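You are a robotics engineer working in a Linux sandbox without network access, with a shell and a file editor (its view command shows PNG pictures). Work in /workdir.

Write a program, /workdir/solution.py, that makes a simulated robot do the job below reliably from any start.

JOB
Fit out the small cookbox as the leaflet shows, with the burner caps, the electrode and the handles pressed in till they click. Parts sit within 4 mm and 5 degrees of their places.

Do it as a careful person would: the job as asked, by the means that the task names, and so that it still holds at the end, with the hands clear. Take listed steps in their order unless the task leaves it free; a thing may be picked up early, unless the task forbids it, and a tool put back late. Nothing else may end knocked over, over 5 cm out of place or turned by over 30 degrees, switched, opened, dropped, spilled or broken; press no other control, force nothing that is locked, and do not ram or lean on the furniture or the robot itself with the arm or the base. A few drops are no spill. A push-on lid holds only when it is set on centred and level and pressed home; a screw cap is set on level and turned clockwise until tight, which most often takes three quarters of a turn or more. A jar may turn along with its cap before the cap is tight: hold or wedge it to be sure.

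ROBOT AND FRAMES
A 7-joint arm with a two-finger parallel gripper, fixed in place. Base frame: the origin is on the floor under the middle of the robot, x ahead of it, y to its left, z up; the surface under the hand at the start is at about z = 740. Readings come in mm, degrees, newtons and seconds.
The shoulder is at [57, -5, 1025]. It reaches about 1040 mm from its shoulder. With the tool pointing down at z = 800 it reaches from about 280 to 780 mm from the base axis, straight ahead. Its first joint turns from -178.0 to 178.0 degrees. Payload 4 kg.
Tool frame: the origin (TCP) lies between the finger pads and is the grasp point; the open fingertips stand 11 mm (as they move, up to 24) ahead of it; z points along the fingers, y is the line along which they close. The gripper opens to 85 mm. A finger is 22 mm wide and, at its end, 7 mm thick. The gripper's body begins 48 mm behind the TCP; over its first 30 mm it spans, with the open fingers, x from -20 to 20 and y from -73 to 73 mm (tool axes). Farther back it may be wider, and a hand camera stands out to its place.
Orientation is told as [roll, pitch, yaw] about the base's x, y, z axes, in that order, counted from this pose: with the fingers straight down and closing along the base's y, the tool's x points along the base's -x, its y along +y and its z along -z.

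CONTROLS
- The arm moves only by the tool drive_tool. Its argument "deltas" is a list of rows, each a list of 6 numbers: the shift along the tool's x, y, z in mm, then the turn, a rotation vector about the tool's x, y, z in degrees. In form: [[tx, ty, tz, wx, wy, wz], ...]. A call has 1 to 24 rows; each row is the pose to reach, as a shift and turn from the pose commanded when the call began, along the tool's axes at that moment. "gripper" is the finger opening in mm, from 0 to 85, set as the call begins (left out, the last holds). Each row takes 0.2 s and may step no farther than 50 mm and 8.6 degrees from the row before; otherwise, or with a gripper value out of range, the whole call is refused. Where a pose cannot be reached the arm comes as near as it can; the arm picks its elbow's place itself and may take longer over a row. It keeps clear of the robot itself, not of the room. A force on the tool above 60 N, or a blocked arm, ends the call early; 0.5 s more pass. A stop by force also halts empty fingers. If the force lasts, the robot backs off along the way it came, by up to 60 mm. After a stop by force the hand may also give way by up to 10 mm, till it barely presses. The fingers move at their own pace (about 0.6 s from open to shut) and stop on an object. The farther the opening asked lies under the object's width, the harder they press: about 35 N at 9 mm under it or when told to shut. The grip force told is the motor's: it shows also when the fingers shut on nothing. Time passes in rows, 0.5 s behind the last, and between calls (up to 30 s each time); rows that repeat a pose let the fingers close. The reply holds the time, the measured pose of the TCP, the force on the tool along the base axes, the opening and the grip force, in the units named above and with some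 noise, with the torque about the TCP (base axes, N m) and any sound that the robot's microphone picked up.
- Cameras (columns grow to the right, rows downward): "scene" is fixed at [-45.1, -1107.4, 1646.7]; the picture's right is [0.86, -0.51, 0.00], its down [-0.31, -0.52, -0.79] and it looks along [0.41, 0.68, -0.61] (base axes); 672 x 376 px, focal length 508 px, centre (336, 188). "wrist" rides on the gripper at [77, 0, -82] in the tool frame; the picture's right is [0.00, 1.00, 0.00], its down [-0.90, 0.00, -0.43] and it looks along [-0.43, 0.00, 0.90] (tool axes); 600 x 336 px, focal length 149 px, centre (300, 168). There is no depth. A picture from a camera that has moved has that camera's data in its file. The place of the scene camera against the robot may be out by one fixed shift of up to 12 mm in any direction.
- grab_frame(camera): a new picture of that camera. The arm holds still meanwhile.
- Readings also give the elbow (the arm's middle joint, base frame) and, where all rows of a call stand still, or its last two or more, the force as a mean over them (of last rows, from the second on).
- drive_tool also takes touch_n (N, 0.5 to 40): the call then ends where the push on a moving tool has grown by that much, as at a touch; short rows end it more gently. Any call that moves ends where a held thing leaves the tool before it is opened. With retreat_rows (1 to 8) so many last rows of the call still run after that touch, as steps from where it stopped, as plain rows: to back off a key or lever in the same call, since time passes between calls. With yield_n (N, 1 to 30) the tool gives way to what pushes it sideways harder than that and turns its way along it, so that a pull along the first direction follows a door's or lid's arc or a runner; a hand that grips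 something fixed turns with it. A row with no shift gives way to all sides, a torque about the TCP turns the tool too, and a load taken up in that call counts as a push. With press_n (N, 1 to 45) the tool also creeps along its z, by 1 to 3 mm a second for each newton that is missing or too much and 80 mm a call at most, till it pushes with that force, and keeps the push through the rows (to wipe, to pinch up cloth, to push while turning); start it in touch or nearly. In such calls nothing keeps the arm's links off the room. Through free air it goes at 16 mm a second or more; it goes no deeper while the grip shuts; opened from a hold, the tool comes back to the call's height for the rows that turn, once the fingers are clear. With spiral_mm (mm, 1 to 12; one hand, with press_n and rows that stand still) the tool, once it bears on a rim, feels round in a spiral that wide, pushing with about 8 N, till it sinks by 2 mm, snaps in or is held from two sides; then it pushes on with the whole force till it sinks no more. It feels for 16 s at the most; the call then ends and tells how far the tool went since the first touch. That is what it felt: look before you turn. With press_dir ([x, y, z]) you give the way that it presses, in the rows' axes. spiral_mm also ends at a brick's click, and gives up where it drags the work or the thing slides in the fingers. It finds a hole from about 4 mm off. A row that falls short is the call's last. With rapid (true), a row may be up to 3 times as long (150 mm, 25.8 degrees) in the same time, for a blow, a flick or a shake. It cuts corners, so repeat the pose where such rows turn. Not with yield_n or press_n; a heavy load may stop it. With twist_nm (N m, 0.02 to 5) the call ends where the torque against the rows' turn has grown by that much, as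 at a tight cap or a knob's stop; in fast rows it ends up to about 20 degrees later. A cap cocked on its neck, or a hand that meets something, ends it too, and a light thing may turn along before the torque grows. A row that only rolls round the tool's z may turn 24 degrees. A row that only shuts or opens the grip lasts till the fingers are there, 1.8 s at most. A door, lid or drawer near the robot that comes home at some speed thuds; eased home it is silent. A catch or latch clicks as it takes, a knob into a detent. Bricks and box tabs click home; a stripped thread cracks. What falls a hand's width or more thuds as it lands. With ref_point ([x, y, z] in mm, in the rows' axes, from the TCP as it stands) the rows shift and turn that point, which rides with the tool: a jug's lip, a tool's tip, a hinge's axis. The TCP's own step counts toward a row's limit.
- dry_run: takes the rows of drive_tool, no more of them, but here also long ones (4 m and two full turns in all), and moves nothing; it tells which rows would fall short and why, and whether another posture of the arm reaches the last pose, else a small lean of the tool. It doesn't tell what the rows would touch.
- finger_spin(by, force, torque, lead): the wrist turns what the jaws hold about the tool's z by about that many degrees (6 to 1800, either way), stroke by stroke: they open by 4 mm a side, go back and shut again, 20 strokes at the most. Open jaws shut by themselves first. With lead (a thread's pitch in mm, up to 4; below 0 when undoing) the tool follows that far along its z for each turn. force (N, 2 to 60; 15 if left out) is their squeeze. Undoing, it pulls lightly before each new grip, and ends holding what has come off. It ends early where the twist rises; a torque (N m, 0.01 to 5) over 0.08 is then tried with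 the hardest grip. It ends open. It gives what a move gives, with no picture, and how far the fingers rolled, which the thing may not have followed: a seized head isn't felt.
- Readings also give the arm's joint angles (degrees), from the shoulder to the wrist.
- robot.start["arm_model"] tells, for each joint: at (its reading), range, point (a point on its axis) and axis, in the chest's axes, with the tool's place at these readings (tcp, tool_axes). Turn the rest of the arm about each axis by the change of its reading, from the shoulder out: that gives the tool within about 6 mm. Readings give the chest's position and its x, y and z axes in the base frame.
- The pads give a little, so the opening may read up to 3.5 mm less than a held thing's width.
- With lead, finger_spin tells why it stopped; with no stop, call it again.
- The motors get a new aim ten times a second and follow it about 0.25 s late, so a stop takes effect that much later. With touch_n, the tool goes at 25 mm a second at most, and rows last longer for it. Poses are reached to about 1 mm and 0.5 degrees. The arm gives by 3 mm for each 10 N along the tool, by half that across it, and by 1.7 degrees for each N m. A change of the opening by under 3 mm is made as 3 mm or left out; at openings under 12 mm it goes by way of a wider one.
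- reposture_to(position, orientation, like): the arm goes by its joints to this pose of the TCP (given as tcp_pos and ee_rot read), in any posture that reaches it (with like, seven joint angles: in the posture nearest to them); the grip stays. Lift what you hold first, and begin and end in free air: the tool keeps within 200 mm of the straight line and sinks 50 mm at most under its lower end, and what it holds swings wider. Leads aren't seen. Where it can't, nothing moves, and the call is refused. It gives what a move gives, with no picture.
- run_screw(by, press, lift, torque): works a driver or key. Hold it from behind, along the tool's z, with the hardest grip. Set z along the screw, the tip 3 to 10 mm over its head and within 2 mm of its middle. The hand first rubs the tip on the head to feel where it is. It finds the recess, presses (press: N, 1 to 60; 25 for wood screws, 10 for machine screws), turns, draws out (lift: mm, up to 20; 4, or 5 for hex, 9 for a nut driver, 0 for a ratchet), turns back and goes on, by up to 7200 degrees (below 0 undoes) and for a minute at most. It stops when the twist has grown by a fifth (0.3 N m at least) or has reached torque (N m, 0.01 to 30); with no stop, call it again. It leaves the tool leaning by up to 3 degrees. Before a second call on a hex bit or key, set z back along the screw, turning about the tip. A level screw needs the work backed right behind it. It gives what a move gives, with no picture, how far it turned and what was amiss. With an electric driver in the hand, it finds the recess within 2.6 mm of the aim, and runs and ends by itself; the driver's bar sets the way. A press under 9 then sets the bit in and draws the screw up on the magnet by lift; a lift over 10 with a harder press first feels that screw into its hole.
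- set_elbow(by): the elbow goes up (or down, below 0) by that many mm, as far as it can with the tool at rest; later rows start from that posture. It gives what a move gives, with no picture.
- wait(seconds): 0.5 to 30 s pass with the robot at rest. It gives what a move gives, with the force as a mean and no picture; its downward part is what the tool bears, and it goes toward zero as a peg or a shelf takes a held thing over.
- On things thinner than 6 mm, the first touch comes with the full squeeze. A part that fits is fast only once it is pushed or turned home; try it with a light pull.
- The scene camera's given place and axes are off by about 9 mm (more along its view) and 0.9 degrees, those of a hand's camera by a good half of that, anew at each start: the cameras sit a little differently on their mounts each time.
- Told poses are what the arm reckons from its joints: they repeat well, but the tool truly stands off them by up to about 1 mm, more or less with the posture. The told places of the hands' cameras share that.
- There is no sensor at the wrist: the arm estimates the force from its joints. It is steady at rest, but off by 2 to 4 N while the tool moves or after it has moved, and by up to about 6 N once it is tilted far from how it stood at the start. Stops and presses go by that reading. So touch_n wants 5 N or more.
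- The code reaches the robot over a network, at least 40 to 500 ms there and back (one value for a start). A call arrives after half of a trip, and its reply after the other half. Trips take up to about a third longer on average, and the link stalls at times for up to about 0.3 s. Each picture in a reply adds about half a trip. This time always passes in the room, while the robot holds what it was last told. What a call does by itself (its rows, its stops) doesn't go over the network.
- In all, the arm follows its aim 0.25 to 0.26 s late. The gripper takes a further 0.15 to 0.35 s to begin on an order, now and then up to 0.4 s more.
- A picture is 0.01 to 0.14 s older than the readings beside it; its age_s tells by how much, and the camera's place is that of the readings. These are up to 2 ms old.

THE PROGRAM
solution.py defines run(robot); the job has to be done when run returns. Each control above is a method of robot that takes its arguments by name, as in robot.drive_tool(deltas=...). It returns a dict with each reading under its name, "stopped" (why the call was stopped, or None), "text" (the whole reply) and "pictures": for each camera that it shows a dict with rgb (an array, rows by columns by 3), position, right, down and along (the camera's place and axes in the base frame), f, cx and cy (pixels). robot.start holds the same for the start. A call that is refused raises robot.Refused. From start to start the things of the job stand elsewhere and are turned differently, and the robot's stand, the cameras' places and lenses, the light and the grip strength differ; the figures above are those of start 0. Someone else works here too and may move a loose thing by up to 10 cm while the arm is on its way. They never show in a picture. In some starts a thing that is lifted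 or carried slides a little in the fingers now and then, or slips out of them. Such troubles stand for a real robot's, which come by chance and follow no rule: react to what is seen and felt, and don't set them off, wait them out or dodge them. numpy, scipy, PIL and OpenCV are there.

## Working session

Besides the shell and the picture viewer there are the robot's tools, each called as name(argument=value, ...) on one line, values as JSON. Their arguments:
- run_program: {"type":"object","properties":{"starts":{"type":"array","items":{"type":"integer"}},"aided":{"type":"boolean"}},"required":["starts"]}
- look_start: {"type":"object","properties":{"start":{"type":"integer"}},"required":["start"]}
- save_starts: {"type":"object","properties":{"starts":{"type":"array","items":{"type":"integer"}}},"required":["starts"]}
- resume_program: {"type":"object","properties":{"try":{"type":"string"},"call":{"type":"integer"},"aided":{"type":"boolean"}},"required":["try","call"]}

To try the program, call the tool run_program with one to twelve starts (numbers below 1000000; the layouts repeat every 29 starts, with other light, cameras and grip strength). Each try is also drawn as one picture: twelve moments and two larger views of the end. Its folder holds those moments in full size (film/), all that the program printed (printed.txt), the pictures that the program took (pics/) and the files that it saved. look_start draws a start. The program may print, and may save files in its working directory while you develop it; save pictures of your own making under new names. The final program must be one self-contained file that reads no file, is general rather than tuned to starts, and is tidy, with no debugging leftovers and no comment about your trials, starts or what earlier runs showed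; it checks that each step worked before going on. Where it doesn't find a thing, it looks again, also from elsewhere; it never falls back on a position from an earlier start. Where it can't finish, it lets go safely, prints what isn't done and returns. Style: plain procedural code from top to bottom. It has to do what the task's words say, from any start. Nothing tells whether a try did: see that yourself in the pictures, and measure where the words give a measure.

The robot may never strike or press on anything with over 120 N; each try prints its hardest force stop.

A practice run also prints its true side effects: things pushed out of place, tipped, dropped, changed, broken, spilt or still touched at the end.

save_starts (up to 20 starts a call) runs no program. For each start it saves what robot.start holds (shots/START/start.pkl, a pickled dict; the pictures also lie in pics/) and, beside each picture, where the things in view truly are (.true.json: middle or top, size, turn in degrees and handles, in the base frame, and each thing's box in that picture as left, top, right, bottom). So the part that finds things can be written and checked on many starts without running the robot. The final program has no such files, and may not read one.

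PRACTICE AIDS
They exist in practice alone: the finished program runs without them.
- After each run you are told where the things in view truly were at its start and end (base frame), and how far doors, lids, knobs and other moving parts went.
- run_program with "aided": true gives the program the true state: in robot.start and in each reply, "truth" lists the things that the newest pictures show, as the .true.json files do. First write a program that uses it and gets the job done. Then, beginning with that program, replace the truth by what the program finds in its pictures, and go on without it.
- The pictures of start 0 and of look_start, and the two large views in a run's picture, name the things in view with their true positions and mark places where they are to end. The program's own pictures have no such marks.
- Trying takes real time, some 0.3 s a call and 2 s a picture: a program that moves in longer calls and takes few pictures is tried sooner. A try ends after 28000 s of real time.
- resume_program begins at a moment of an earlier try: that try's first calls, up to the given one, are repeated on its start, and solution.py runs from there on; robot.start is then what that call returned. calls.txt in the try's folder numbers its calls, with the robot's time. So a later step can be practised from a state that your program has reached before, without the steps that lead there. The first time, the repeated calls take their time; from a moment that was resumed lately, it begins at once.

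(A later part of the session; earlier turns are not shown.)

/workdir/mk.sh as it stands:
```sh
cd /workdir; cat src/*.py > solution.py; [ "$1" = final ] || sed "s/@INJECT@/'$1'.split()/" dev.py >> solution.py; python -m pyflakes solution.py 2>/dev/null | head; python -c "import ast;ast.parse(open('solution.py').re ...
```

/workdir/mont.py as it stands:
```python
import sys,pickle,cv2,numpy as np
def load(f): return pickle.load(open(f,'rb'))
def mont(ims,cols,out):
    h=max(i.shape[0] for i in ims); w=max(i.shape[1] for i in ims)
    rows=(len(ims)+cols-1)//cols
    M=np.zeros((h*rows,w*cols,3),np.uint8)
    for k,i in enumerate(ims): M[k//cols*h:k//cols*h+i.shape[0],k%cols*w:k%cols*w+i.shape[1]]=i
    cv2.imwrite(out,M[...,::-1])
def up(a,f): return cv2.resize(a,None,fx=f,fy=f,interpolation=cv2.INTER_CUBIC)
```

```bash
cd /workdir && cat dev.py off.py story.py ed.py; ls; ls tries 2>/dev/null | tail -20
```

```text
# ---- dev wrapper
import pickle, time, traceback, copy
np.set_printoptions(suppress=True, precision=1, linewidth=200)
KN={'short burner':'burner','burner cap':'cap','crossover tube':'tube','spark electrode':'electrode','short heat tent':'tent','small grate':'grate','carry handle':'handle','small cookbox':'box'}
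D=SimpleNamespace(depth=0,n=0,calls=0,truth=[],states=0)
def note(*a):
    with open('log.txt','a') as f: print('%4.0f c%d p%d'%(S.reply['t'],D.calls,D.n),' '*D.depth,*a,file=f)
def pz(p):
    q=inv(S.frame)@p
    return '%s yaw%.0f tilt%.0f'%(q[:3,3],np.degrees(np.arctan2(q[1,0],q[0,0])),np.degrees(np.arccos(np.clip(q[2,2],-1,1))))
def terr(kind,p):
    c=[t for t in D.truth if KN.get(t['name'])==kind]
    if not c: return ''
    t=min(c,key=lambda t:norm(t['centre']-p[:3,3])); e=S.frame[:3,:3].T@(t['centre']-p[:3,3])
    y=(t['yaw']-np.degrees(np.arctan2(p[1,0],p[0,0]))+45)%90-45
    return 'TRUE%s%s t%s'%(e[:2] if kind=='box' else e,'' if kind in('cap','electrode') else ' y%.1f'%y,t.get('tilt'))
def th(t): return '%s %s s%.2f %s'%(t.kind,pz(t.pose),t.score,terr(t.kind,t.pose))
STD=('t','tcp_pos','ee_rot','ft_force','ft_torque','finger_gap','finger_force','joint angles','elbow','chest position','chest axes',"joints allow a turn about the tool's z of",'mean force')
class Spy:
    def __init__(s,r): s.r=r; s.start=r.start; s.Refused=r.Refused
    def drive_tool(s,**k):
        D.calls+=1; r=s.r.drive_tool(**k); print(D.calls,r['t'],len(k['deltas']),r['tcp_pos'],r['ee_rot'],r['joint angles'],r['ft_force'],r['finger_gap'],{a:b for a,b in k.items() if a!='deltas'},file=open('moves.txt','a'))
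        x=[l for l in r['text'].split('\n') if l.split(':')[0] not in STD and not l.startswith('mean')]
        x=[l.split('; the commanded')[0] for l in x if 'changed by as much' not in l]
        if x: note('!',' / '.join(x)[:230],'F',r['ft_force'],'gap',r['finger_gap'],'' if 'touch_n' in k or 'press_n' in k else (r['tcp_pos'],r['ee_rot'],r['joint angles']))
        return r
    def reposture_to(s,**k):
        D.calls+=1; note('REPOSTURE',S.reply['joint angles']); r=s.r.reposture_to(**k); note(r['joint angles']); return r
    def grab_frame(s,**k):
        D.calls+=1; D.n+=1; r=s.r.grab_frame(**k); D.truth=r.get('truth') or []
        p=dict(r['pictures'][k['camera']]); p.pop('rgb'); p.update(tool=S.tool,gap=S.gap,truth=D.truth,call=D.calls,state=state())
        pickle.dump(p,open('p%03d.pkl'%D.n,'wb')); return r
def state(): return {k:getattr(S,k,None) for k in('mount','table_colour','camera','frame','in_hand','failed')}|dict(box=S.box.pose,things=[(t.kind,t.pose,t.seat,t.score) for t in S.things],held=S.held and S.held.kind)
def spy(name,after=None,before=None):
    if name not in globals(): return
    f=globals()[name]
    def g(*a,**k):
        t=time.process_time(); b=before(*a) if before else None; D.depth+=1
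        try: r=f(*a,**k)
        finally: D.depth-=1
        t=time.process_time()-t; x=after(r,b,*a) if after else bool(r)
        if x is not None: note(name,x,'[%.0fs]'%t if t>4 else '')
        return r
    globals()[name]=g
def lean_(t): return np.degrees(np.arccos(np.clip(-t[2,2],-1,1)))
spy('spot_box',lambda r,b,*a:th(S.box)); spy('find_box',lambda r,b,*a:(bool(r),th(S.box),between(np.eye(4),S.mount)))
spy('map_table',lambda r,b,*a:np.savez_compressed('table.npz',top=S.top,tall=S.tall))
spy('update_things',lambda r,b,*a:'; '.join(['+'+th(t) for t in S.things if not any(t is o and norm(p[:3,3]-t.pose[:3,3])<5 for o,p in b)]+['-'+o.kind for o,p in b if not any(t is o for t in S.things)]) or None,lambda *a:[(t,t.pose) for t in S.things])
spy('study',lambda r,b,p,v:th(p)+(' ripple %.0f %.3f'%slot_roll(p,v) if p.kind in('tube','burner') else '')+' views %d'%len(v))
spy('next_move',lambda p,b,k:'NONE '+k if p is None else None)
def pl(p): note('>>',p.purpose,p.part.kind,'cost %.1f'%p.cost,'lean %.0f,%.0f'%(lean_(p.tool),lean_(p.goal@p.grip)),'grip',p.grip[:3,3],'to',pz(p.goal))
spy('pick',lambda r,b,p:(r,S.gap),pl); spy('slide',None,pl); spy('seat'); spy('lay'); spy('put_aside'); spy('survey',lambda r,*a:len(r))
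spy('travel',lambda r,b,g,*a:None if r else ('FAILED',pz(g),pz(S.tool)))
spy('reach_for',lambda r,b,p,*a:('NONE' if r is None else r[-1][:3,3]-p.tool[:3,3],'s%.2f'%D.fit,terr(p.part.kind,p.part.pose)))
spy('fit',lambda r,*a:setattr(D,'fit',r))
spy('feel',lambda r,b,p,*a:(r,'left %.1f'%(S.tool[2,3]-p[-1][2,3]),(inv(S.box.pose)@S.tool@S.in_hand)[:3,3] if S.held else '') if r or S.held else None)
spy('press',lambda r,*a:(r,(inv(S.box.pose)@S.tool@(S.in_hand if S.held else shift(z=41.2)))[:3,3],S.reply['ft_force']))
spy('look_in_hand',lambda r,b,*a:'%s s%.2f %s'%(between(b,S.in_hand),S.held.score,terr(S.held.kind,S.tool@S.in_hand)),lambda *a:S.in_hand)
spy('check_box',lambda r,b,v:'%s %s s%.2f %s'%(r,between(b,S.box.pose)[[0,1,5]],D.fit,terr('box',S.box.pose)),lambda v:S.box.pose)
spy('confirm',lambda r,b,p,*a:'%s %s s%.2f %s'%(r,p.kind,p.score,terr(p.kind,p.pose)))
spy('note_if_seated',lambda r,b,p:'%s %s'%(p.seat is not None,pz(b)) if in_box(b) else None,lambda p:p.pose)
spy('hunt',lambda r,*a:th(r)); spy('search',lambda r,b,k,*a:'%s missing %s'%(k,missing(k))); spy('hole_end',lambda r,b,c,*a:'%.2f'%r if r>-.2 else None)
INJECT=@INJECT@
D.rng=None; D.todo=None; D.seating=False
real_travel,real_seat,real_fit_all=travel,seat,fit_all
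def seat(plan):
    if D.rng is None:
        D.rng=np.random.default_rng(int(abs(S.mount[:3,3]).sum()*1000)); D.todo={k:int(D.rng.integers(KINDS[k].count)) for k in INJECT}
    k=plan.part.kind; D.seating=k in D.todo and KINDS[k].count-len(open_seats(k))>=D.todo[k]
    return real_seat(plan)
def travel(goal,gap=None):
    if D.seating and S.held:
        D.seating=False; del D.todo[S.held.kind]; P=route(S.aim,goal,moving_skin(S.gap))
        K=[i for i,p in enumerate(P) if (abs((inv(S.frame)@p)[:2,3])<(130,160)).all()]; i=max(0,int(D.rng.choice(K))-2)
        drive(P[:i+1]); g=S.gap; note('INJECT',S.held.kind,pz(S.tool))
        if not dropped(): drive((P[i+1:]+[P[-1]]*3)[:3],gripper=g+10); set_gap(max(0,g-14))
        return False
    return real_travel(goal,gap)
def fit_all(kind):
    r=real_fit_all(kind)
    if not r: note('GAVE UP',kind)
    return r or bool(INJECT)
real_run=run
def run(robot):
    try: real_run(Spy(robot))
    except Exception: note(traceback.format_exc()); print(traceback.format_exc()[-500:])
    note('END cpu %.0f'%time.process_time())
import glob,pickle,time,sys
from mont import load,mont,up
for f_ in sorted(glob.glob('/workdir/src/*.py')): exec(compile(open(f_).read(),f_,'exec'))
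np.set_printoptions(suppress=True,precision=2,linewidth=200)
S.shoulder=np.array([60,0,1025.]); S.mount=np.eye(4); S.table=740.
def views_of(D):
    V=[]
    for p in D:
        S.tool=p['tool']; S.gap=p['gap']; v=make_view(p); v.raw=p['rgb']; v.tag=p.get('tag'); mask_hand(v,10); V.append(v)
    return V
def over(v,things,f=2,gain=1.3,crop=None,hand=True):
    a=np.clip(up(v.raw,f)*gain,0,255).astype(np.uint8)
    for t in things:
        i=shown_edges(t,v,[o for o in things if o is not t],False)
        if len(i):
            for x,y in ((project(v,apply(t.pose,t.shape.points[i]))+.5)*f).astype(int): a[y,x]=(0,255,0)
    if hand: a[cv2.morphologyEx(cv2.resize(v.clear,None,fx=f,fy=f),cv2.MORPH_GRADIENT,np.ones((2,2)))>0]=(255,0,255)
    if crop is not None:
        c=((project(v,crop[0])+.5)*f).astype(int); w,h=crop[1:]; x=int(np.clip(c[0]-w//2,0,a.shape[1]-w)); y=int(np.clip(c[1]-h//2,0,a.shape[0]-h)); a=a[y:y+h,x:x+w]
    return a
RUNS={int(f.split('start')[1].split('/')[0]):f for f in sorted(glob.glob('/workdir/runs/01[12]_start*/views.pkl'))}
RUNS=dict(sorted(RUNS.items()))
BOX=[b for _,b in load('/workdir/boxes.pkl')]
KN={'short burner':'burner','burner cap':'cap','crossover tube':'tube','spark electrode':'electrode','short heat tent':'tent','small grate':'grate','carry handle':'handle','small cookbox':'box'}
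def truths(D):
    T={}
    for p in D:
        for t in p['truth']:
            if t['name'] in KN and not any(k[0]==t['name'] and norm(np.subtract(k[1],t['centre']))<4 for k in T): T[t['name'],tuple(t['centre'])]=dict(t,kind=KN[t['name']])
    return list(T.values())
def ready(s):
    D=load(RUNS[s]); S.mount,S.table_colour,B,S.camera=load('/workdir/cal.pkl')[s]; V=views_of(D)
    for v in V: mask_hand(v)
    S.box=make_thing('box',B); S.things=[S.box]; S.table=B[2,3]
    return V,truths(D)
def as_old(v,frame):
    L=inv(frame)@v.told@S.mount
    return dict(rgb=v.raw,position=L[:3,3],right=L[:3,0],down=L[:3,1],along=L[:3,2],f=v.focal,cx=300,cy=168)
def tpose(t):
    return shift(*t['centre'])@turn(z=t['yaw']+{'tube':0}.get(t['kind'],90))
def rview(run,n):
    p=load(f'/workdir/runs/{run}/p{n:03d}.pkl'); f=sorted(glob.glob(f'/workdir/runs/{run}/pics/*_wrist.png'),key=lambda f:int(f.split('/')[-1].split('_')[0]))[n]
    p['rgb']=cv2.imread(f)[...,::-1].copy(); S.tool=p['tool']; S.gap=p['gap']; v=make_view(p); v.raw=p['rgb']; v.truth=p['truth']; mask_hand(v); return v
def restore(run,n):
    p=load(f'/workdir/runs/{run}/p{n:03d}.pkl'); st=p['state']
    for k in('mount','table_colour','camera','frame','in_hand','failed'): setattr(S,k,st[k])
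    S.box=make_thing('box',st['box']); S.things=[]; S.mistaken=[]; S.random=np.random.default_rng(0)
    for k,po,se,sc in st['things']: t=make_thing(k,po); t.seat=se; t.score=sc; S.things.append(t)
    S.aim=S.tool=p['tool']; S.gap=S.held_gap=p['gap']; S.held=st['held'] and make_thing(st['held'],S.tool@S.in_hand)
    try: z=np.load(f'/workdir/runs/{run}/table.npz'); S.top,S.tall=z['top'],z['tall']
    except OSError: pass
    S.reply={'joint angles':[0]*7}
def tposes(v): return [dict(t,kind=KN[t['name']]) for t in v.truth if t['name'] in KN]
def over(v,things,f=2,gain=1.3,crop=None,hand=False):
    a=np.clip(255*(np.clip(up(v.raw,f)/255,0,1))**(1/gain),0,255).astype(np.uint8)
    for t in things:
        i=shown_edges(t,v,[o for o in things if o is not t],False)
        if len(i):
            P=t.shape.points[i]; A=t.shape.along[i]*0.3
            for p,q in zip(*[((project(v,apply(t.pose,P+s*A))+.5)*f-.5).round().astype(int) for s in(1,-1)]): cv2.line(a,tuple(map(int,p)),tuple(map(int,q)),(0,255,0))
    if crop is not None:
        c=((project(v,crop[0])+.5)*f).astype(int); w,h=crop[1:]; x=int(np.clip(c[0]-w//2,0,a.shape[1]-w)); y=int(np.clip(c[1]-h//2,0,a.shape[0]-h)); a=a[y:y+h,x:x+w]
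    return a
def ortho(v,pose,xr,yr,z,res=10,gain=2):
    g=np.moveaxis(np.mgrid[xr[1]:xr[0]:-1/res,yr[1]:yr[0]:-1/res],0,-1); P=np.dstack([g,np.full(g.shape[:2],z)])
    a=np.uint8(255*np.clip(sample(np.float32(v.raw),project(v,apply(pose,P)),cv2.INTER_CUBIC)/255,0,1)**(1/gain))
    for x in range(int(xr[0])//5*5+5,int(xr[1]),5): r=int((xr[1]-x)*res); a[r,:25]=(0,255,0); cv2.putText(a,str(x),(26,r+4),0,.35,(0,255,0))
    for y in range(int(yr[0])//5*5+5,int(yr[1]),5): r=int((yr[1]-y)*res); a[:15,r]=(0,255,0); cv2.putText(a,str(y),(r-8,26),0,.35,(0,255,0))
    return a
def box_sets(run):
    import re
    return [14]+[int(m) for m in re.findall(r' p(\d+) +(?:sits_right|confirm True)',open(f'/workdir/runs/{run}/log.txt').read())]
import sys,glob,re,numpy as np
def arr(s): return np.array([float(x) for x in s.split()])
for f in sorted(glob.glob(f'/workdir/runs/{sys.argv[1]}*/log.txt'),key=lambda f:int(f.split('start')[1].split('/')[0])):
    L=open(f).read().split('\n'); s=int(f.split('start')[1].split('/')[0]); print('==',f.split('/')[-2],'L%d'%(s%29),L[-2].strip()); o=[]; odd=False; t0=0; kind=''
    for l in L[:-1]:
        w=l.split(); t=re.search(r'TRUE\[([^\]]*)\]',l); e=np.linalg.norm(arr(t.group(1))) if t else 0
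        m=re.search(r'>> (\w+) (\w+)',l); x=None
        if m: kind=m.group(2); o.append(m.group(1).upper()+(re.search(r'tilt(\d+)',l).group(1) if m.group(1)=='lay' else '')); odd|=m.group(1)=='lay'; nf=0
        m=re.search(r' (study|hunt) (\w+) .*tilt(\d+) s([\d.]+)',l)
        if m:
            tt=re.search(r' t(\d+)',l); d=int(m.group(3))-int(tt.group(1)) if tt else 0
            if m.group(1)=='hunt' or e>3 or abs(d)>7: x='%s(%s,%.1f%s)'%(m.group(1)[:2],m.group(3),float(m.group(4)),' e%.0f/%d'%(e,d) if e>3 or abs(d)>7 else '')
        if 'look_in_hand' in l and e>3: x='ih%.0f'%e
        m=re.search(r'feel \(True, .left ([\d.]+)',l)
        if m and float(m.group(1))>3: x='hit%.0f'%float(m.group(1))
        if 'confirm True' in l and (e>3 or not re.search(r' t[012] ',l)): x='WRONG%.0f'%e
        for a,b in (('INJECT','INJ'),('left the tool','drop'),('out of reach','REACH'),('next_move NONE','NONE'),("reach_for ('NONE'",'gone'),('REPOSTURE','REPOSTURE'),('Error','ERROR'),('pick (False','pick-'),('slide False','slide-'),('lay False','lay-'),('press (False','press-'),('check_box False','BOX-'),('confirm False','conf-'),('blocked','BLOCKED'),('above 60','FORCE'),('GAVE UP','GAVEUP'),('put_aside','aside'),('FAILED','trav-')):
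            if a in l and not (b=='trav-' and o and o[-1]=='drop'): x=b
        if 'survey' in l and int(w[2][1:])>25: x='survey'
        if x: o.append(x); odd=True
        if 'confirm True' in l or 'GAVE UP' in l or 'END' in l:
            if odd: print(' ',t0,kind[:3],' '.join(o)[:int(sys.argv[2]) if len(sys.argv)>2 else 330])
            o=[]; odd=False; t0=w[0]
import glob
def rep(a,b,n=1):
    hits=[f for f in sorted(glob.glob('/workdir/src/*.py')) if a in open(f).read()]
    assert len(hits)>=1,('missing',a[:80])
    tot=sum(open(f).read().count(a) for f in hits)
    assert n==0 or tot==n,('count',tot,a[:80])
    for f in hits:
        s=open(f).read(); open(f,'w').write(s.replace(a,b))
def fn(text,after=None):
    import re
    text=text.strip('\n'); name=re.search(r'^def (\w+)',text,re.M).group(1)
    for f in sorted(glob.glob('/workdir/src/*.py')):
        s=open(f).read(); m=re.search(r'^(@\w+\n)?def %s\(.*?\n\n\n'%(after or name),s,re.M|re.S)
        if m:
            open(f,'w').write(s[:m.end() if after else m.start()]+text+'\n\n\n'+s[m.end():]); return
    raise SystemExit('no fn '+name)
def rm(name):
    import re
    for f in sorted(glob.glob('/workdir/src/*.py')):
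        s=open(f).read(); m=re.search(r'^(@\w+\n)?def %s\(.*?\n\n\n'%name,s,re.M|re.S)
        if m: open(f,'w').write(s[:m.start()]+s[m.end():]); return
    raise SystemExit('no fn '+name)
base.py
box2.pkl
boxes.pkl
cal.pkl
collect.py
det.sh
det_a.pkl
det_b.pkl
dev.py
dim2.py
dim3.py
dim4.py
dimfit.py
ed.py
exp.py
exph.py
fitbox2.py
fitpad.py
fitparts.py
ins.py
lay.py
lg.sh
lst.py
mk.sh
mont.py
odd.py
off.py
old
pics
pl.sh
runs
shots
show.py
solution.py
src
start0
story.py
t.py
t1.py
t2.py
t3.py
t4.py
t5.py
t6.py
t7.py
v
```

```bash
cd /workdir && bash mk.sh "" && ls runs | tail -30 && cat show.py lg.sh t7.py
```

```text
1776 solution.py
012_start13
012_start14
012_start15
012_start17
012_start19
012_start20
012_start22
012_start23
012_start24
012_start25
012_start26
012_start27
013_start2
013_start9
014_start2
014_start9
015_start0
015_start1
015_start2
015_start3
015_start4
015_start5
015_start6
015_start7
015_start8
015_start9
016_start10
016_start11
016_start13
016_start14
from off import *
I=[]
for a in sys.argv[1:]:
    run,ns=a.split(':')
    for n in map(int,ns.split(',')):
        try: restore(run,n+1); ih=S.in_hand
        except OSError: ih=None
        restore(run,n); v=rview(run,n)
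        if S.held and ih is not None: S.held.pose=S.tool@ih
        I+=[over(v,[S.held] if S.held else S.things,1.5,1.5)[:440,190:710]]
mont(I,3,'v/a.png')
awk -v a=$2 -v b=$3 '$1>=a && $1<=b' runs/$1/log.txt | sed 's/  */ /g; s/array//; s/\[ /[/g' | grep -v "${4:-zzz}" | cut -c1-150
from off import *
import re
for s in sys.argv[1:]:
    run='015_start'+s; B=box_sets(run); o=[]; t0=time.time()
    for k in range(1,len(B)):
        restore(run,B[k]); part=S.things.pop(); 
        V,W=([rview(run,n) for n in range(b-3,b+1)] for b in (B[k],B[k-1]))
        for v in V+W: v.box=S.box.pose
        if part.kind in('cap','electrode','tube'): continue
        S.dbg=[]; map_heights()
        ref=refit(make_thing(part.kind,part.pose),V,1,1)
        g=hunt(part.kind,V,[changes(v,w) for v,w in zip(V,W)],S.box.pose[:3,3])
        e=between(part.pose,g.pose); ax=2 if part.kind in('cap','electrode') else 0
        a=np.degrees(np.arccos(np.clip(abs(part.pose[:3,ax]@g.pose[:3,ax]) if part.kind not in('burner','electrode') else part.pose[:3,ax]@g.pose[:3,ax],-1,1)))
        if part.kind in('tent','handle','grate'): a=max(a,np.degrees(np.arccos(g.pose[2,2])))
        o.append('%s %.1f/%.1f'%(part.kind[:2],g.score,ref.score)+('' if norm(e[:3])<2.5 and a<5 else '[%.0f,%.0f]'%(norm(e[:3]),a)))
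    print(s,' '.join(o),'%.0fs'%(time.time()-t0),flush=True)
```

run_program(starts=[44,45,46,47,48,49,50,51,52,53,54,55], aided=true)

```text
start 44: the program ran to its end; ended at 739 s after 457 calls; force stops 0; side effects: none; picture: runs/017_start44/film.png
truly, at the start (base frame, mm): short burner middle [92.0, 401.0, 759.0], turned -135.0 degrees; small grate middle [681.0, -113.0, 745.0], turned 39.0 degrees; short burner middle [49.0, 535.0, 752.0], turned 49.0 degrees; small grate middle [816.0, 156.0, 745.0], turned 43.0 degrees; short heat tent middle [205.0, 499.0, 752.0], turned 44.0 degrees; short heat tent middle [277.0, 540.0, 752.0], turned 48.0 degrees; short heat tent middle [375.0, 647.0, 752.0], turned 135.0 degrees; crossover tube middle [213.0, 338.0, 747.0], turned -162.0 degrees; burner cap middle [331.0, 266.0, 749.0], turned -24.0 degrees; burner cap middle [599.0, 67.0, 749.0], turned 131.0 degrees; carry handle middle [258.0, 179.0, 757.0], turned -139.0 degrees; carry handle middle [357.0, 210.0, 759.0], turned 112.0 degrees; spark electrode middle [411.0, 157.0, 760.0], turned -161.0 degrees; small cookbox middle [479.0, 325.0, 786.0], turned -45.0 degrees
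truly, at the end (base frame, mm): small grate middle [432.0, 373.0, 827.0], turned 135.0 degrees; small grate middle [528.0, 279.0, 827.0], turned 135.0 degrees; short heat tent middle [479.0, 325.0, 806.0], turned -45.0 degrees; short heat tent middle [530.0, 275.0, 806.0], turned -45.0 degrees; short heat tent middle [429.0, 377.0, 806.0], turned 135.0 degrees; crossover tube middle [493.0, 341.0, 778.0], turned 135.0 degrees; carry handle middle [370.0, 435.0, 823.0], turned 135.0 degrees; carry handle middle [589.0, 216.0, 823.0], turned 135.0 degrees; small cookbox middle [479.0, 325.0, 786.0], turned -45.0 degrees
The cookbox is fitted out.

start 45: the program ran to its end; ended at 593 s after 351 calls; force stops 0; side effects: cb burner0 is still touched; picture: runs/017_start45/film.png
truly, at the start (base frame, mm): short burner middle [449.0, 269.0, 759.0], turned 180.0 degrees; small grate middle [479.0, -399.0, 745.0], turned -1.0 degrees; short burner middle [503.0, 269.0, 759.0], turned 180.0 degrees; small grate middle [692.0, -351.0, 745.0], turned 64.0 degrees; short heat tent middle [585.0, 238.0, 752.0], turned 170.0 degrees; short heat tent middle [750.0, 222.0, 752.0], turned 5.0 degrees; short heat tent middle [825.0, 205.0, 752.0], turned 3.0 degrees; crossover tube middle [494.0, 77.0, 747.0], turned -110.0 degrees; burner cap middle [515.0, -231.0, 749.0], turned -91.0 degrees; burner cap middle [509.0, -131.0, 749.0], turned -110.0 degrees; carry handle middle [673.0, 241.0, 757.0], turned 155.0 degrees; carry handle middle [446.0, -140.0, 763.0], turned 0.0 degrees; spark electrode middle [532.0, 454.0, 760.0], turned 102.0 degrees; small cookbox middle [669.0, -59.0, 786.0], turned -90.0 degrees
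truly, at the end (base frame, mm): short burner middle [624.0, -119.0, 824.0], turned -86.0 degrees; small grate middle [479.0, -399.0, 745.0], turned -1.0 degrees; short burner middle [685.0, 13.0, 785.0], turned -87.0 degrees; small grate middle [692.0, -351.0, 745.0], turned 64.0 degrees; short heat tent middle [585.0, 238.0, 752.0], turned 170.0 degrees; short heat tent middle [750.0, 222.0, 752.0], turned 5.0 degrees; short heat tent middle [825.0, 205.0, 752.0], turned 3.0 degrees; crossover tube middle [494.0, 77.0, 747.0], turned -110.0 degrees; burner cap middle [515.0, -231.0, 749.0], turned -91.0 degrees; burner cap middle [507.0, -132.0, 749.0], turned -111.0 degrees; carry handle middle [446.0, -140.0, 763.0], turned 0.0 degrees; small cookbox middle [669.0, -59.0, 786.0], turned -90.0 degrees; cookbox leaflet middle [977.0, -46.0, 873.0], turned -89.0 degrees
s+=1; r=s.r.drive_tool(**k); print(D.calls,r['t'],len(k['deltas']),r['tcp_pos'],r['ee_rot'],r['joint angles'],r['ft_force'],r['finger_gap'],{a:b for a,b in k.items() if a!='deltas'},file=open('moves.txt','a'))
                  ~~~~~~~~~~~~~~^^^^^
           ~~~~~~~~~~~~^^
Refused: row 1 steps farther than a row can; nothing moved

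start 46: the program ran to its end; ended at 905 s after 499 calls; force stops 0; side effects: none; picture: runs/017_start46/film.png
truly, at the start (base frame, mm): short burner middle [472.0, -92.0, 759.0], turned 135.0 degrees; small grate middle [40.0, -594.0, 745.0], turned -41.0 degrees; short burner middle [510.0, -130.0, 759.0], turned 135.0 degrees; small grate middle [189.0, -795.0, 745.0], turned -140.0 degrees; short heat tent middle [653.0, -197.0, 752.0], turned -46.0 degrees; short heat tent middle [579.0, -345.0, 752.0], turned 51.0 degrees; short heat tent middle [770.0, -290.0, 752.0], turned 163.0 degrees; crossover tube middle [308.0, -327.0, 747.0], turned -135.0 degrees; burner cap middle [214.0, -619.0, 749.0], turned -26.0 degrees; burner cap middle [384.0, -300.0, 749.0], turned 149.0 degrees; carry handle middle [293.0, -267.0, 763.0], turned -45.0 degrees; carry handle middle [448.0, -230.0, 757.0], turned -143.0 degrees; spark electrode middle [351.0, -150.0, 760.0], turned 91.0 degrees
truly, at the end (base frame, mm): short burner middle [445.0, -427.0, 778.0], turned -135.0 degrees; small grate middle [444.0, -432.0, 827.0], turned 45.0 degrees; short burner middle [343.0, -529.0, 778.0], turned -135.0 degrees; small grate middle [349.0, -527.0, 827.0], turned -135.0 degrees; short heat tent middle [396.0, -479.0, 806.0], turned -135.0 degrees; short heat tent middle [447.0, -429.0, 806.0], turned 45.0 degrees; short heat tent middle [345.0, -530.0, 806.0], turned -135.0 degrees; crossover tube middle [411.0, -494.0, 778.0], turned -135.0 degrees; carry handle middle [506.0, -370.0, 823.0], turned 45.0 degrees; carry handle middle [287.0, -589.0, 823.0], turned -135.0 degrees; small cookbox middle [396.0, -479.0, 786.0], turned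 -135.0 degrees
The cookbox is fitted out.

start 47: the program ran to its end; ended at 758 s after 479 calls; force stops 0; side effects: none; picture: runs/017_start47/film.png
truly, at the start (base frame, mm): short burner middle [578.0, 14.0, 759.0], turned 135.0 degrees; small grate middle [170.0, -477.0, 745.0], turned 130.0 degrees; short burner middle [616.0, -24.0, 759.0], turned 135.0 degrees; small grate middle [343.0, -647.0, 745.0], turned 129.0 degrees; short heat tent middle [662.0, -110.0, 752.0], turned 132.0 degrees; short heat tent middle [751.0, -124.0, 752.0], turned -47.0 degrees; short heat tent middle [874.0, -224.0, 752.0], turned 4.0 degrees; crossover tube middle [753.0, -325.0, 747.0], turned 36.0 degrees; burner cap middle [498.0, -81.0, 749.0], turned 49.0 degrees; burner cap middle [313.0, -335.0, 749.0], turned -41.0 degrees; carry handle middle [399.0, -161.0, 763.0], turned -45.0 degrees; carry handle middle [287.0, -273.0, 763.0], turned -45.0 degrees; spark electrode middle [536.0, 38.0, 760.0], turned 90.0 degrees; small cookbox middle [502.0, -373.0, 786.0], turned -135.0 degrees
truly, at the end (base frame, mm): small grate middle [455.0, -422.0, 827.0], turned -135.0 degrees; small grate middle [550.0, -326.0, 827.0], turned -135.0 degrees; short heat tent middle [502.0, -374.0, 806.0], turned 45.0 degrees; short heat tent middle [451.0, -424.0, 806.0], turned -135.0 degrees; short heat tent middle [553.0, -323.0, 806.0], turned 45.0 degrees; crossover tube middle [516.0, -388.0, 778.0], turned 45.0 degrees; carry handle middle [393.0, -483.0, 823.0], turned -134.0 degrees; carry handle middle [612.0, -263.0, 823.0], turned 45.0 degrees; small cookbox middle [502.0, -373.0, 786.0], turned -135.0 degrees
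The cookbox is fitted out.

start 48: the program ran to its end; ended at 1144 s after 660 calls; force stops 0; side effects: cb handle1 on the floor; picture: runs/017_start48/film.png
truly, at the start (base frame, mm): short burner middle [22.0, 472.0, 759.0], turned -135.0 degrees; small grate middle [560.0, 16.0, 745.0], turned 21.0 degrees; short burner middle [60.0, 510.0, 759.0], turned -135.0 degrees; small grate middle [773.0, 264.0, 745.0], turned 153.0 degrees; short heat tent middle [132.0, 555.0, 752.0], turned 36.0 degrees; short heat tent middle [166.0, 640.0, 752.0], turned 41.0 degrees; short heat tent middle [296.0, 725.0, 752.0], turned -96.0 degrees; crossover tube middle [109.0, 400.0, 747.0], turned -126.0 degrees; burner cap middle [197.0, 395.0, 749.0], turned 105.0 degrees; burner cap middle [370.0, 224.0, 749.0], turned -43.0 degrees; carry handle middle [196.0, 293.0, 763.0], turned 45.0 degrees; carry handle middle [245.0, 172.0, 750.0], turned -132.0 degrees; spark electrode middle [317.0, 277.0, 760.0], turned -140.0 degrees; small cookbox middle [409.0, 396.0, 786.0], turned -45.0 degrees
truly, at the end (base frame, mm): short burner middle [356.0, 445.0, 778.0], turned -45.0 degrees; small grate middle [457.0, 349.0, 827.0], turned 135.0 degrees; short burner middle [458.0, 343.0, 778.0], turned -45.0 degrees; small grate middle [361.0, 445.0, 827.0], turned 135.0 degrees; short heat tent middle [409.0, 396.0, 806.0], turned -45.0 degrees; short heat tent middle [459.0, 346.0, 806.0], turned -45.0 degrees; short heat tent middle [358.0, 447.0, 806.0], turned 135.0 degrees; crossover tube middle [423.0, 410.0, 778.0], turned -45.0 degrees; carry handle middle [518.0, 286.0, 823.0], turned -45.0 degrees; carry handle middle [333.0, 176.0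, 10.0], turned -33.0 degrees; small cookbox middle [409.0, 396.0, 786.0], turned -45.0 degrees
Not fitted: 1 x handle

start 49: the program ran to its end; ended at 1487 s after 755 calls; force stops 0; side effects: none; picture: runs/017_start49/film.png
truly, at the start (base frame, mm): short burner middle [399.0, 319.0, 759.0], turned 180.0 degrees; small grate middle [457.0, -309.0, 745.0], turned 172.0 degrees; short burner middle [453.0, 319.0, 759.0], turned 180.0 degrees; small grate middle [683.0, -338.0, 745.0], turned -83.0 degrees; short heat tent middle [521.0, 329.0, 752.0], turned 2.0 degrees; short heat tent middle [631.0, 331.0, 752.0], turned -20.0 degrees; short heat tent middle [822.0, 389.0, 752.0], turned -164.0 degrees; crossover tube middle [486.0, 71.0, 747.0], turned -89.0 degrees; burner cap middle [467.0, 194.0, 749.0], turned 55.0 degrees; burner cap middle [775.0, -189.0, 749.0], turned 23.0 degrees; carry handle middle [445.0, -153.0, 760.0], turned 78.0 degrees; carry handle middle [473.0, -48.0, 757.0], turned 167.0 degrees; spark electrode middle [429.0, 207.0, 760.0], turned -165.0 degrees; small cookbox middle [619.0, -9.0, 786.0], turned -90.0 degrees
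truly, at the end (base frame, mm): short burner middle [617.0, 63.0, 778.0], turned -90.0 degrees; small grate middle [620.0, 58.0, 827.0], turned -90.0 degrees; small grate middle [620.0, -76.0, 827.0], turned -90.0 degrees; short heat tent middle [619.0, 63.0, 806.0], turned -90.0 degrees; short heat tent middle [620.0, -9.0, 806.0], turned -90.0 degrees; short heat tent middle [619.0, -81.0, 806.0], turned 90.0 degrees; crossover tube middle [640.0, -9.0, 778.0], turned 90.0 degrees; carry handle middle [619.0, -164.0, 823.0], turned 90.0 degrees; carry handle middle [619.0, 146.0, 823.0], turned 90.0 degrees; small cookbox middle [619.0, -9.0, 786.0], turned -90.0 degrees
The cookbox is fitted out.

start 50: the program ran to its end; ended at 863 s after 545 calls; force stops 0; side effects: none; picture: runs/017_start50/film.png
truly, at the start (base frame, mm): short burner middle [449.0, 319.0, 759.0], turned 180.0 degrees; small grate middle [502.0, -387.0, 745.0], turned 179.0 degrees; short burner middle [503.0, 319.0, 759.0], turned 180.0 degrees; small grate middle [716.0, -328.0, 745.0], turned 17.0 degrees; short heat tent middle [586.0, 338.0, 752.0], turned 1.0 degrees; short heat tent middle [667.0, 334.0, 752.0], turned 1.0 degrees; short heat tent middle [806.0, 242.0, 752.0], turned -96.0 degrees; crossover tube middle [516.0, -114.0, 747.0], turned -89.0 degrees; burner cap middle [514.0, 25.0, 749.0], turned 10.0 degrees; burner cap middle [418.0, -240.0, 749.0], turned 9.0 degrees; carry handle middle [446.0, 69.0, 763.0], turned 0.0 degrees; carry handle middle [446.0, -90.0, 763.0], turned 0.0 degrees; spark electrode middle [475.0, 176.0, 760.0], turned 175.0 degrees
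truly, at the end (base frame, mm): short burner middle [667.0, -81.0, 778.0], turned -90.0 degrees; small grate middle [670.0, 59.0, 827.0], turned -90.0 degrees; short burner middle [666.0, 63.0, 778.0], turned -90.0 degrees; small grate middle [670.0, -76.0, 827.0], turned 90.0 degrees; short heat tent middle [669.0, -9.0, 806.0], turned -90.0 degrees; short heat tent middle [669.0, 63.0, 806.0], turned -90.0 degrees; short heat tent middle [669.0, -81.0, 806.0], turned -90.0 degrees; crossover tube middle [690.0, -8.0, 778.0], turned -90.0 degrees; carry handle middle [669.0, -164.0, 823.0], turned -90.0 degrees; carry handle middle [669.0, 146.0, 823.0], turned 90.0 degrees; small cookbox middle [669.0, -9.0, 786.0], turned -90.0 degrees
The cookbox is fitted out.

start 51: the program ran to its end; ended at 1220 s after 574 calls; force stops 0; side effects: none; picture: runs/017_start51/film.png
truly, at the start (base frame, mm): short burner middle [349.0, 369.0, 759.0], turned 180.0 degrees; small grate middle [440.0, -285.0, 745.0], turned -178.0 degrees; short burner middle [403.0, 369.0, 759.0], turned 180.0 degrees; small grate middle [646.0, -305.0, 745.0], turned -28.0 degrees; short heat tent middle [577.0, 375.0, 752.0], turned -28.0 degrees; short heat tent middle [403.0, 171.0, 752.0], turned 180.0 degrees; short heat tent middle [771.0, 405.0, 752.0], turned -7.0 degrees; burner cap middle [402.0, 30.0, 749.0], turned -48.0 degrees; burner cap middle [433.0, -144.0, 749.0], turned -28.0 degrees; carry handle middle [346.0, 119.0, 763.0], turned 0.0 degrees; carry handle middle [346.0, -40.0, 763.0], turned 0.0 degrees; spark electrode middle [403.0, -53.0, 760.0], turned 76.0 degrees; small cookbox middle [569.0, 41.0, 786.0], turned -90.0 degrees
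truly, at the end (base frame, mm): small grate middle [569.0, -25.0, 827.0], turned -90.0 degrees; small grate middle [569.0, 109.0, 827.0], turned -90.0 degrees; short heat tent middle [568.0, 42.0, 806.0], turned -90.0 degrees; short heat tent middle [569.0, -31.0, 806.0], turned 90.0 degrees; short heat tent middle [569.0, 114.0, 806.0], turned -90.0 degrees; crossover tube middle [588.0, 40.0, 778.0], turned -90.0 degrees; carry handle middle [569.0, 196.0, 823.0], turned 90.0 degrees; carry handle middle [569.0, -114.0, 823.0], turned 90.0 degrees; small cookbox middle [569.0, 41.0, 786.0], turned -90.0 degrees
The cookbox is fitted out.

start 52: the program ran to its end; ended at 952 s after 596 calls; force stops 0; side effects: none; picture: runs/017_start52/film.png
truly, at the start (base frame, mm): short burner middle [349.0, 369.0, 759.0], turned 180.0 degrees; small grate middle [395.0, -360.0, 745.0], turned 10.0 degrees; short burner middle [403.0, 369.0, 759.0], turned 180.0 degrees; small grate middle [582.0, -326.0, 745.0], turned -170.0 degrees; short heat tent middle [462.0, 364.0, 752.0], turned 2.0 degrees; short heat tent middle [559.0, 372.0, 752.0], turned 7.0 degrees; short heat tent middle [707.0, 392.0, 752.0], turned 38.0 degrees; crossover tube middle [418.0, 95.0, 747.0], turned -92.0 degrees; burner cap middle [400.0, 208.0, 749.0], turned -41.0 degrees; burner cap middle [452.0, -187.0, 749.0], turned -120.0 degrees; carry handle middle [416.0, -29.0, 757.0], turned 163.0 degrees; carry handle middle [345.0, -163.0, 750.0], turned 56.0 degrees; spark electrode middle [306.0, 290.0, 760.0], turned -135.0 degrees; small cookbox middle [569.0, 41.0, 786.0], turned -90.0 degrees
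truly, at the end (base frame, mm): small grate middle [570.0, -27.0, 827.0], turned 90.0 degrees; small grate middle [569.0, 109.0, 827.0], turned -90.0 degrees; short heat tent middle [569.0, -31.0, 806.0], turned -90.0 degrees; short heat tent middle [569.0, 41.0, 806.0], turned -90.0 degrees; short heat tent middle [569.0, 113.0, 806.0], turned 90.0 degrees; crossover tube middle [589.0, 41.0, 778.0], turned -90.0 degrees; carry handle middle [569.0, -114.0, 823.0], turned -90.0 degrees; carry handle middle [569.0, 196.0, 823.0], turned 90.0 degrees; small cookbox middle [569.0, 41.0, 786.0], turned -90.0 degrees
The cookbox is fitted out.

start 53: the program ran to its end; ended at 886 s after 500 calls; force stops 0; side effects: none; picture: runs/017_start53/film.png
truly, at the start (base frame, mm): short burner middle [163.0, 401.0, 759.0], turned -135.0 degrees; small grate middle [689.0, -86.0, 745.0], turned 42.0 degrees; short burner middle [201.0, 440.0, 759.0], turned -135.0 degrees; small grate middle [814.0, 153.0, 745.0], turned 32.0 degrees; short heat tent middle [278.0, 472.0, 752.0], turned -149.0 degrees; short heat tent middle [335.0, 536.0, 752.0], turned 43.0 degrees; short heat tent middle [394.0, 672.0, 752.0], turned -140.0 degrees; crossover tube middle [358.0, 299.0, 747.0], turned -43.0 degrees; burner cap middle [235.0, 321.0, 749.0], turned -122.0 degrees; burner cap middle [579.0, 17.0, 749.0], turned -23.0 degrees; carry handle middle [450.0, 188.0, 757.0], turned 20.0 degrees; carry handle middle [450.0, 110.0, 763.0], turned 45.0 degrees; spark electrode middle [277.0, 342.0, 760.0], turned 11.0 degrees; small cookbox middle [550.0, 325.0, 786.0], turned -45.0 degrees
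truly, at the end (base frame, mm): small grate middle [504.0, 373.0, 827.0], turned 135.0 degrees; short burner middle [498.0, 374.0, 778.0], turned -45.0 degrees; small grate middle [598.0, 278.0, 827.0], turned 135.0 degrees; short heat tent middle [550.0, 326.0, 806.0], turned 135.0 degrees; short heat tent middle [500.0, 376.0, 806.0], turned -45.0 degrees; short heat tent middle [602.0, 274.0, 806.0], turned 135.0 degrees; crossover tube middle [565.0, 338.0, 778.0], turned 135.0 degrees; carry handle middle [660.0, 216.0, 823.0], turned -45.0 degrees; carry handle middle [441.0, 435.0, 823.0], turned 135.0 degrees; small cookbox middle [550.0, 325.0, 786.0], turned -45.0 degrees
The cookbox is fitted out.

start 54: the program ran to its end; ended at 95 s after 53 calls; force stops 0; side effects: none; picture: runs/017_start54/film.png
truly, at the start (base frame, mm): short burner middle [385.0, 549.0, 751.0], turned 25.0 degrees; small grate middle [451.0, -225.0, 745.0], turned 1.0 degrees; short burner middle [353.0, 332.0, 750.0], turned 176.0 degrees; small grate middle [668.0, -231.0, 745.0], turned 180.0 degrees; short heat tent middle [542.0, 441.0, 752.0], turned 2.0 degrees; short heat tent middle [622.0, 441.0, 752.0], turned 0.0 degrees; short heat tent middle [764.0, 383.0, 752.0], turned -86.0 degrees; crossover tube middle [468.0, 161.0, 747.0], turned 73.0 degrees; burner cap middle [454.0, 310.0, 749.0], turned -101.0 degrees; burner cap middle [406.0, 280.0, 749.0], turned -6.0 degrees; carry handle middle [396.0, 169.0, 763.0], turned 0.0 degrees; carry handle middle [396.0, 10.0, 763.0], turned 0.0 degrees; spark electrode middle [433.0, 432.0, 764.0], turned -49.0 degrees; small cookbox middle [619.0, 91.0, 786.0], turned -90.0 degrees
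truly, at the end (base frame, mm): short burner middle [385.0, 549.0, 751.0], turned 25.0 degrees; small grate middle [451.0, -225.0, 745.0], turned 1.0 degrees; short burner middle [353.0, 332.0, 750.0], turned 176.0 degrees; small grate middle [668.0, -231.0, 745.0], turned 180.0 degrees; short heat tent middle [542.0, 441.0, 752.0], turned 2.0 degrees; short heat tent middle [622.0, 441.0, 752.0], turned 0.0 degrees; short heat tent middle [764.0, 383.0, 752.0], turned -86.0 degrees; crossover tube middle [468.0, 161.0, 747.0], turned 73.0 degrees; burner cap middle [454.0, 310.0, 749.0], turned -101.0 degrees; burner cap middle [406.0, 280.0, 749.0], turned -6.0 degrees; carry handle middle [396.0, 169.0, 763.0], turned 0.0 degrees; carry handle middle [396.0, 10.0, 763.0], turned 0.0 degrees; spark electrode middle [433.0, 432.0, 764.0], turned -49.0 degrees; small cookbox middle [619.0, 91.0, 786.0], turned -90.0 degrees
 in search_box
    for view, before in product(look_into_box(), S.box_views):
                                ~~~~~~~~~~~~~^^
  File "solution.py", line 1299, in look_into_box
    if check_box(views) or not check_box(views, 110):
                               ~~~~~~~~~^^^^^^^^^^^^
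  File "solution.py", line 1727, in g
    t=time.process_time(); b=before(*a) if before else None; D.depth+=1
                             ~~~~~~^^^^
TypeError: <lambda>() takes 1 positional argument but 2 were given

start 55: the program ran to its end; ended at 818 s after 492 calls; force stops 0; side effects: none; picture: runs/017_start55/film.png
truly, at the start (base frame, mm): short burner middle [408.0, 346.0, 750.0], turned -6.0 degrees; small grate middle [495.0, -439.0, 745.0], turned -173.0 degrees; short burner middle [503.0, 269.0, 759.0], turned 180.0 degrees; small grate middle [756.0, -421.0, 745.0], turned 36.0 degrees; short heat tent middle [570.0, 272.0, 752.0], turned -3.0 degrees; short heat tent middle [733.0, 256.0, 752.0], turned -1.0 degrees; short heat tent middle [867.0, 339.0, 752.0], turned -9.0 degrees; crossover tube middle [506.0, 69.0, 747.0], turned -60.0 degrees; burner cap middle [642.0, -272.0, 749.0], turned 60.0 degrees; burner cap middle [498.0, -28.0, 749.0], turned 16.0 degrees; carry handle middle [446.0, 19.0, 763.0], turned 0.0 degrees; carry handle middle [494.0, -233.0, 759.0], turned -134.0 degrees
truly, at the end (base frame, mm): small grate middle [669.0, 8.0, 827.0], turned -90.0 degrees; small grate middle [669.0, -127.0, 827.0], turned 90.0 degrees; short heat tent middle [669.0, -58.0, 806.0], turned -90.0 degrees; short heat tent middle [669.0, 12.0, 806.0], turned -90.0 degrees; short heat tent middle [668.0, -131.0, 806.0], turned -90.0 degrees; crossover tube middle [689.0, -59.0, 778.0], turned -90.0 degrees; carry handle middle [669.0, -214.0, 823.0], turned -90.0 degrees; carry handle middle [669.0, 96.0, 823.0], turned -90.0 degrees; small cookbox middle [669.0, -59.0, 786.0], turned -90.0 degrees
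The cookbox is fitted out.
```

```bash
cd /workdir && python story.py 017 420
```

```text
== 017_start44 L15 739 c457 p161  END cpu 126
  247 cap SEAT gone pick- SEAT
== 017_start45 L16 592 c351 p105  END cpu 104
  0 bur SEAT hit7 ih7 conf- SEAT hit6 ih7 conf- SEAT WRONG8
  282 bur SEAT hit9 REACH REACH hit36 REACH REACH hit38 REACH REACH hit38 REACH REACH hit37 hit35 aside SEAT hit13 pick- SEAT ih4 hit25 ih9 hit23 ih8 hit26 ih9 hit27 ih9 hit26 hit78 aside st(17,1.3 e6/-4) SEAT ih9 drop pick- hu(22,2.0) SEAT hit23
== 017_start46 L17 905 c499 p175  END cpu 147
  0 bur survey st(10,1.5 e2/9) SEAT WRONG2
  426 ele hu(0,0.7) SEAT
  848 han st(0,0.8 e6/0) hu(3,1.9) SEAT
== 017_start47 L18 758 c479 p165  END cpu 107
  248 cap SEAT hit7
  648 han st(0,0.9 e6/0) SEAT
  709 han st(0,0.9 e6/0) SEAT ih5
== 017_start48 L19 1144 c660 p249  END cpu 266
  430 ten SEAT drop hu(58,0.1 e140/58) SEAT
  536 ten SLIDE SEAT drop hu(37,1.4 e18/-109) st(37,0.9 e24/-109) NONE LAY90 LAY90 hit8 pick- NONE hu(105,0.0 e85/15) survey SEAT
  875 han st(0,0.9 e6/0) hu(1,2.0) SEAT
  926 han SLIDE hu(94,0.0 e273/94) NONE hu(55,1.0 e280/55) st(55,0.0 e285/55) survey NONE st(2,0.1 e294/2) hu(72,1.0 e274/72) st(72,0.0 e277/72) survey NONE st(90,0.3 e311/90) hu(51,1.4 e272/51) st(52,1.5 e272/52) NONE st(50,0.9 e273/50) st(49,0.9 e273/49) NONE st(48,0.8 e273/48) st(48,0.8 e273/48) NONE st(51,1.1 e274/51) GAVEUP
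== 017_start49 L20 1487 c755 p247  END cpu 206
  710 gra SEAT drop hu(4,2.1) SEAT
  927 han SEAT hit8 hit8 hit8 hit8 hit9 drop lay- aside SEAT drop hu(31,0.0 e214/31) survey LAY90 LAY90 SEAT drop LAY90 LAY90 LAY90 LAY0 SEAT
== 017_start50 L21 863 c545 p192  END cpu 178
  303 tub SEAT hit8 hit8
  364 ele NONE hu(97,0.1 e156/97) survey hu(126,1.4 e214/126) st(126,1.8 e214/126) st(140,0.2 e231/140) NONE hu(77,0.0 e251/77) survey hu(122,0.1 e144/122) SEAT
  789 han st(0,0.9 e7/0) hu(0,1.7) st(0,0.9 e7/0) SEAT ih7 hit5 hit4
== 017_start51 L22 1220 c574 p197  END cpu 291
  0 bur st(10,1.2 e3/9) SEAT ih3
  308 cap SEAT hit8 hit8 press- press- hit9
  408 ele SLIDE SEAT conf- hu(2,0.6) SEAT
  829 gra SEAT drop hu(5,0.5 e9/5) survey NONE hu(0,1.3) SEAT
  1029 han st(0,0.7 e8/0) hu(4,1.4) st(4,0.7 e7/4) st(0,0.7 e7/0) hu(2,1.4) st(3,0.7 e7/3) SEAT gone pick- st(0,0.8 e7/0) hu(6,1.7) SEAT
  1147 han st(0,0.9 e7/0) hu(0,1.6) SEAT
== 017_start52 L23 952 c596 p198  END cpu 158
  317 tub SEAT ih4 ih3 hit8 ih5 hit9 ih5 hit7 ih4 hit5 ih4 hit4 conf- SEAT
  676 gra SEAT drop hu(0,2.0) SEAT
  817 han LAY90 drop lay- LAY90 SEAT
== 017_start53 L24 886 c500 p167  END cpu 155
  271 cap hu(0,0.0 e29/0) SEAT
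  332 tub SEAT hit6 hit7 hit5 hit4 hit4
  429 ele hu(34,0.5 e188/34) SEAT
  682 gra SEAT drop hu(0,2.0) SEAT
== 017_start54 L25 94 c53 p20  END cpu 22
  0  REACH REACH REACH trav- REACH REACH REACH trav- REACH REACH REACH trav- REACH REACH REACH trav- NONE trav- trav- trav- trav- BOX- ERROR
== 017_start55 L26 818 c492 p175  END cpu 126
  359 ele NONE hu(104,0.0 e116/104) survey SEAT
  712 han st(0,1.2 e3/-8) SEAT
  764 han st(0,0.7 e6/0) hu(3,1.8) SEAT
```

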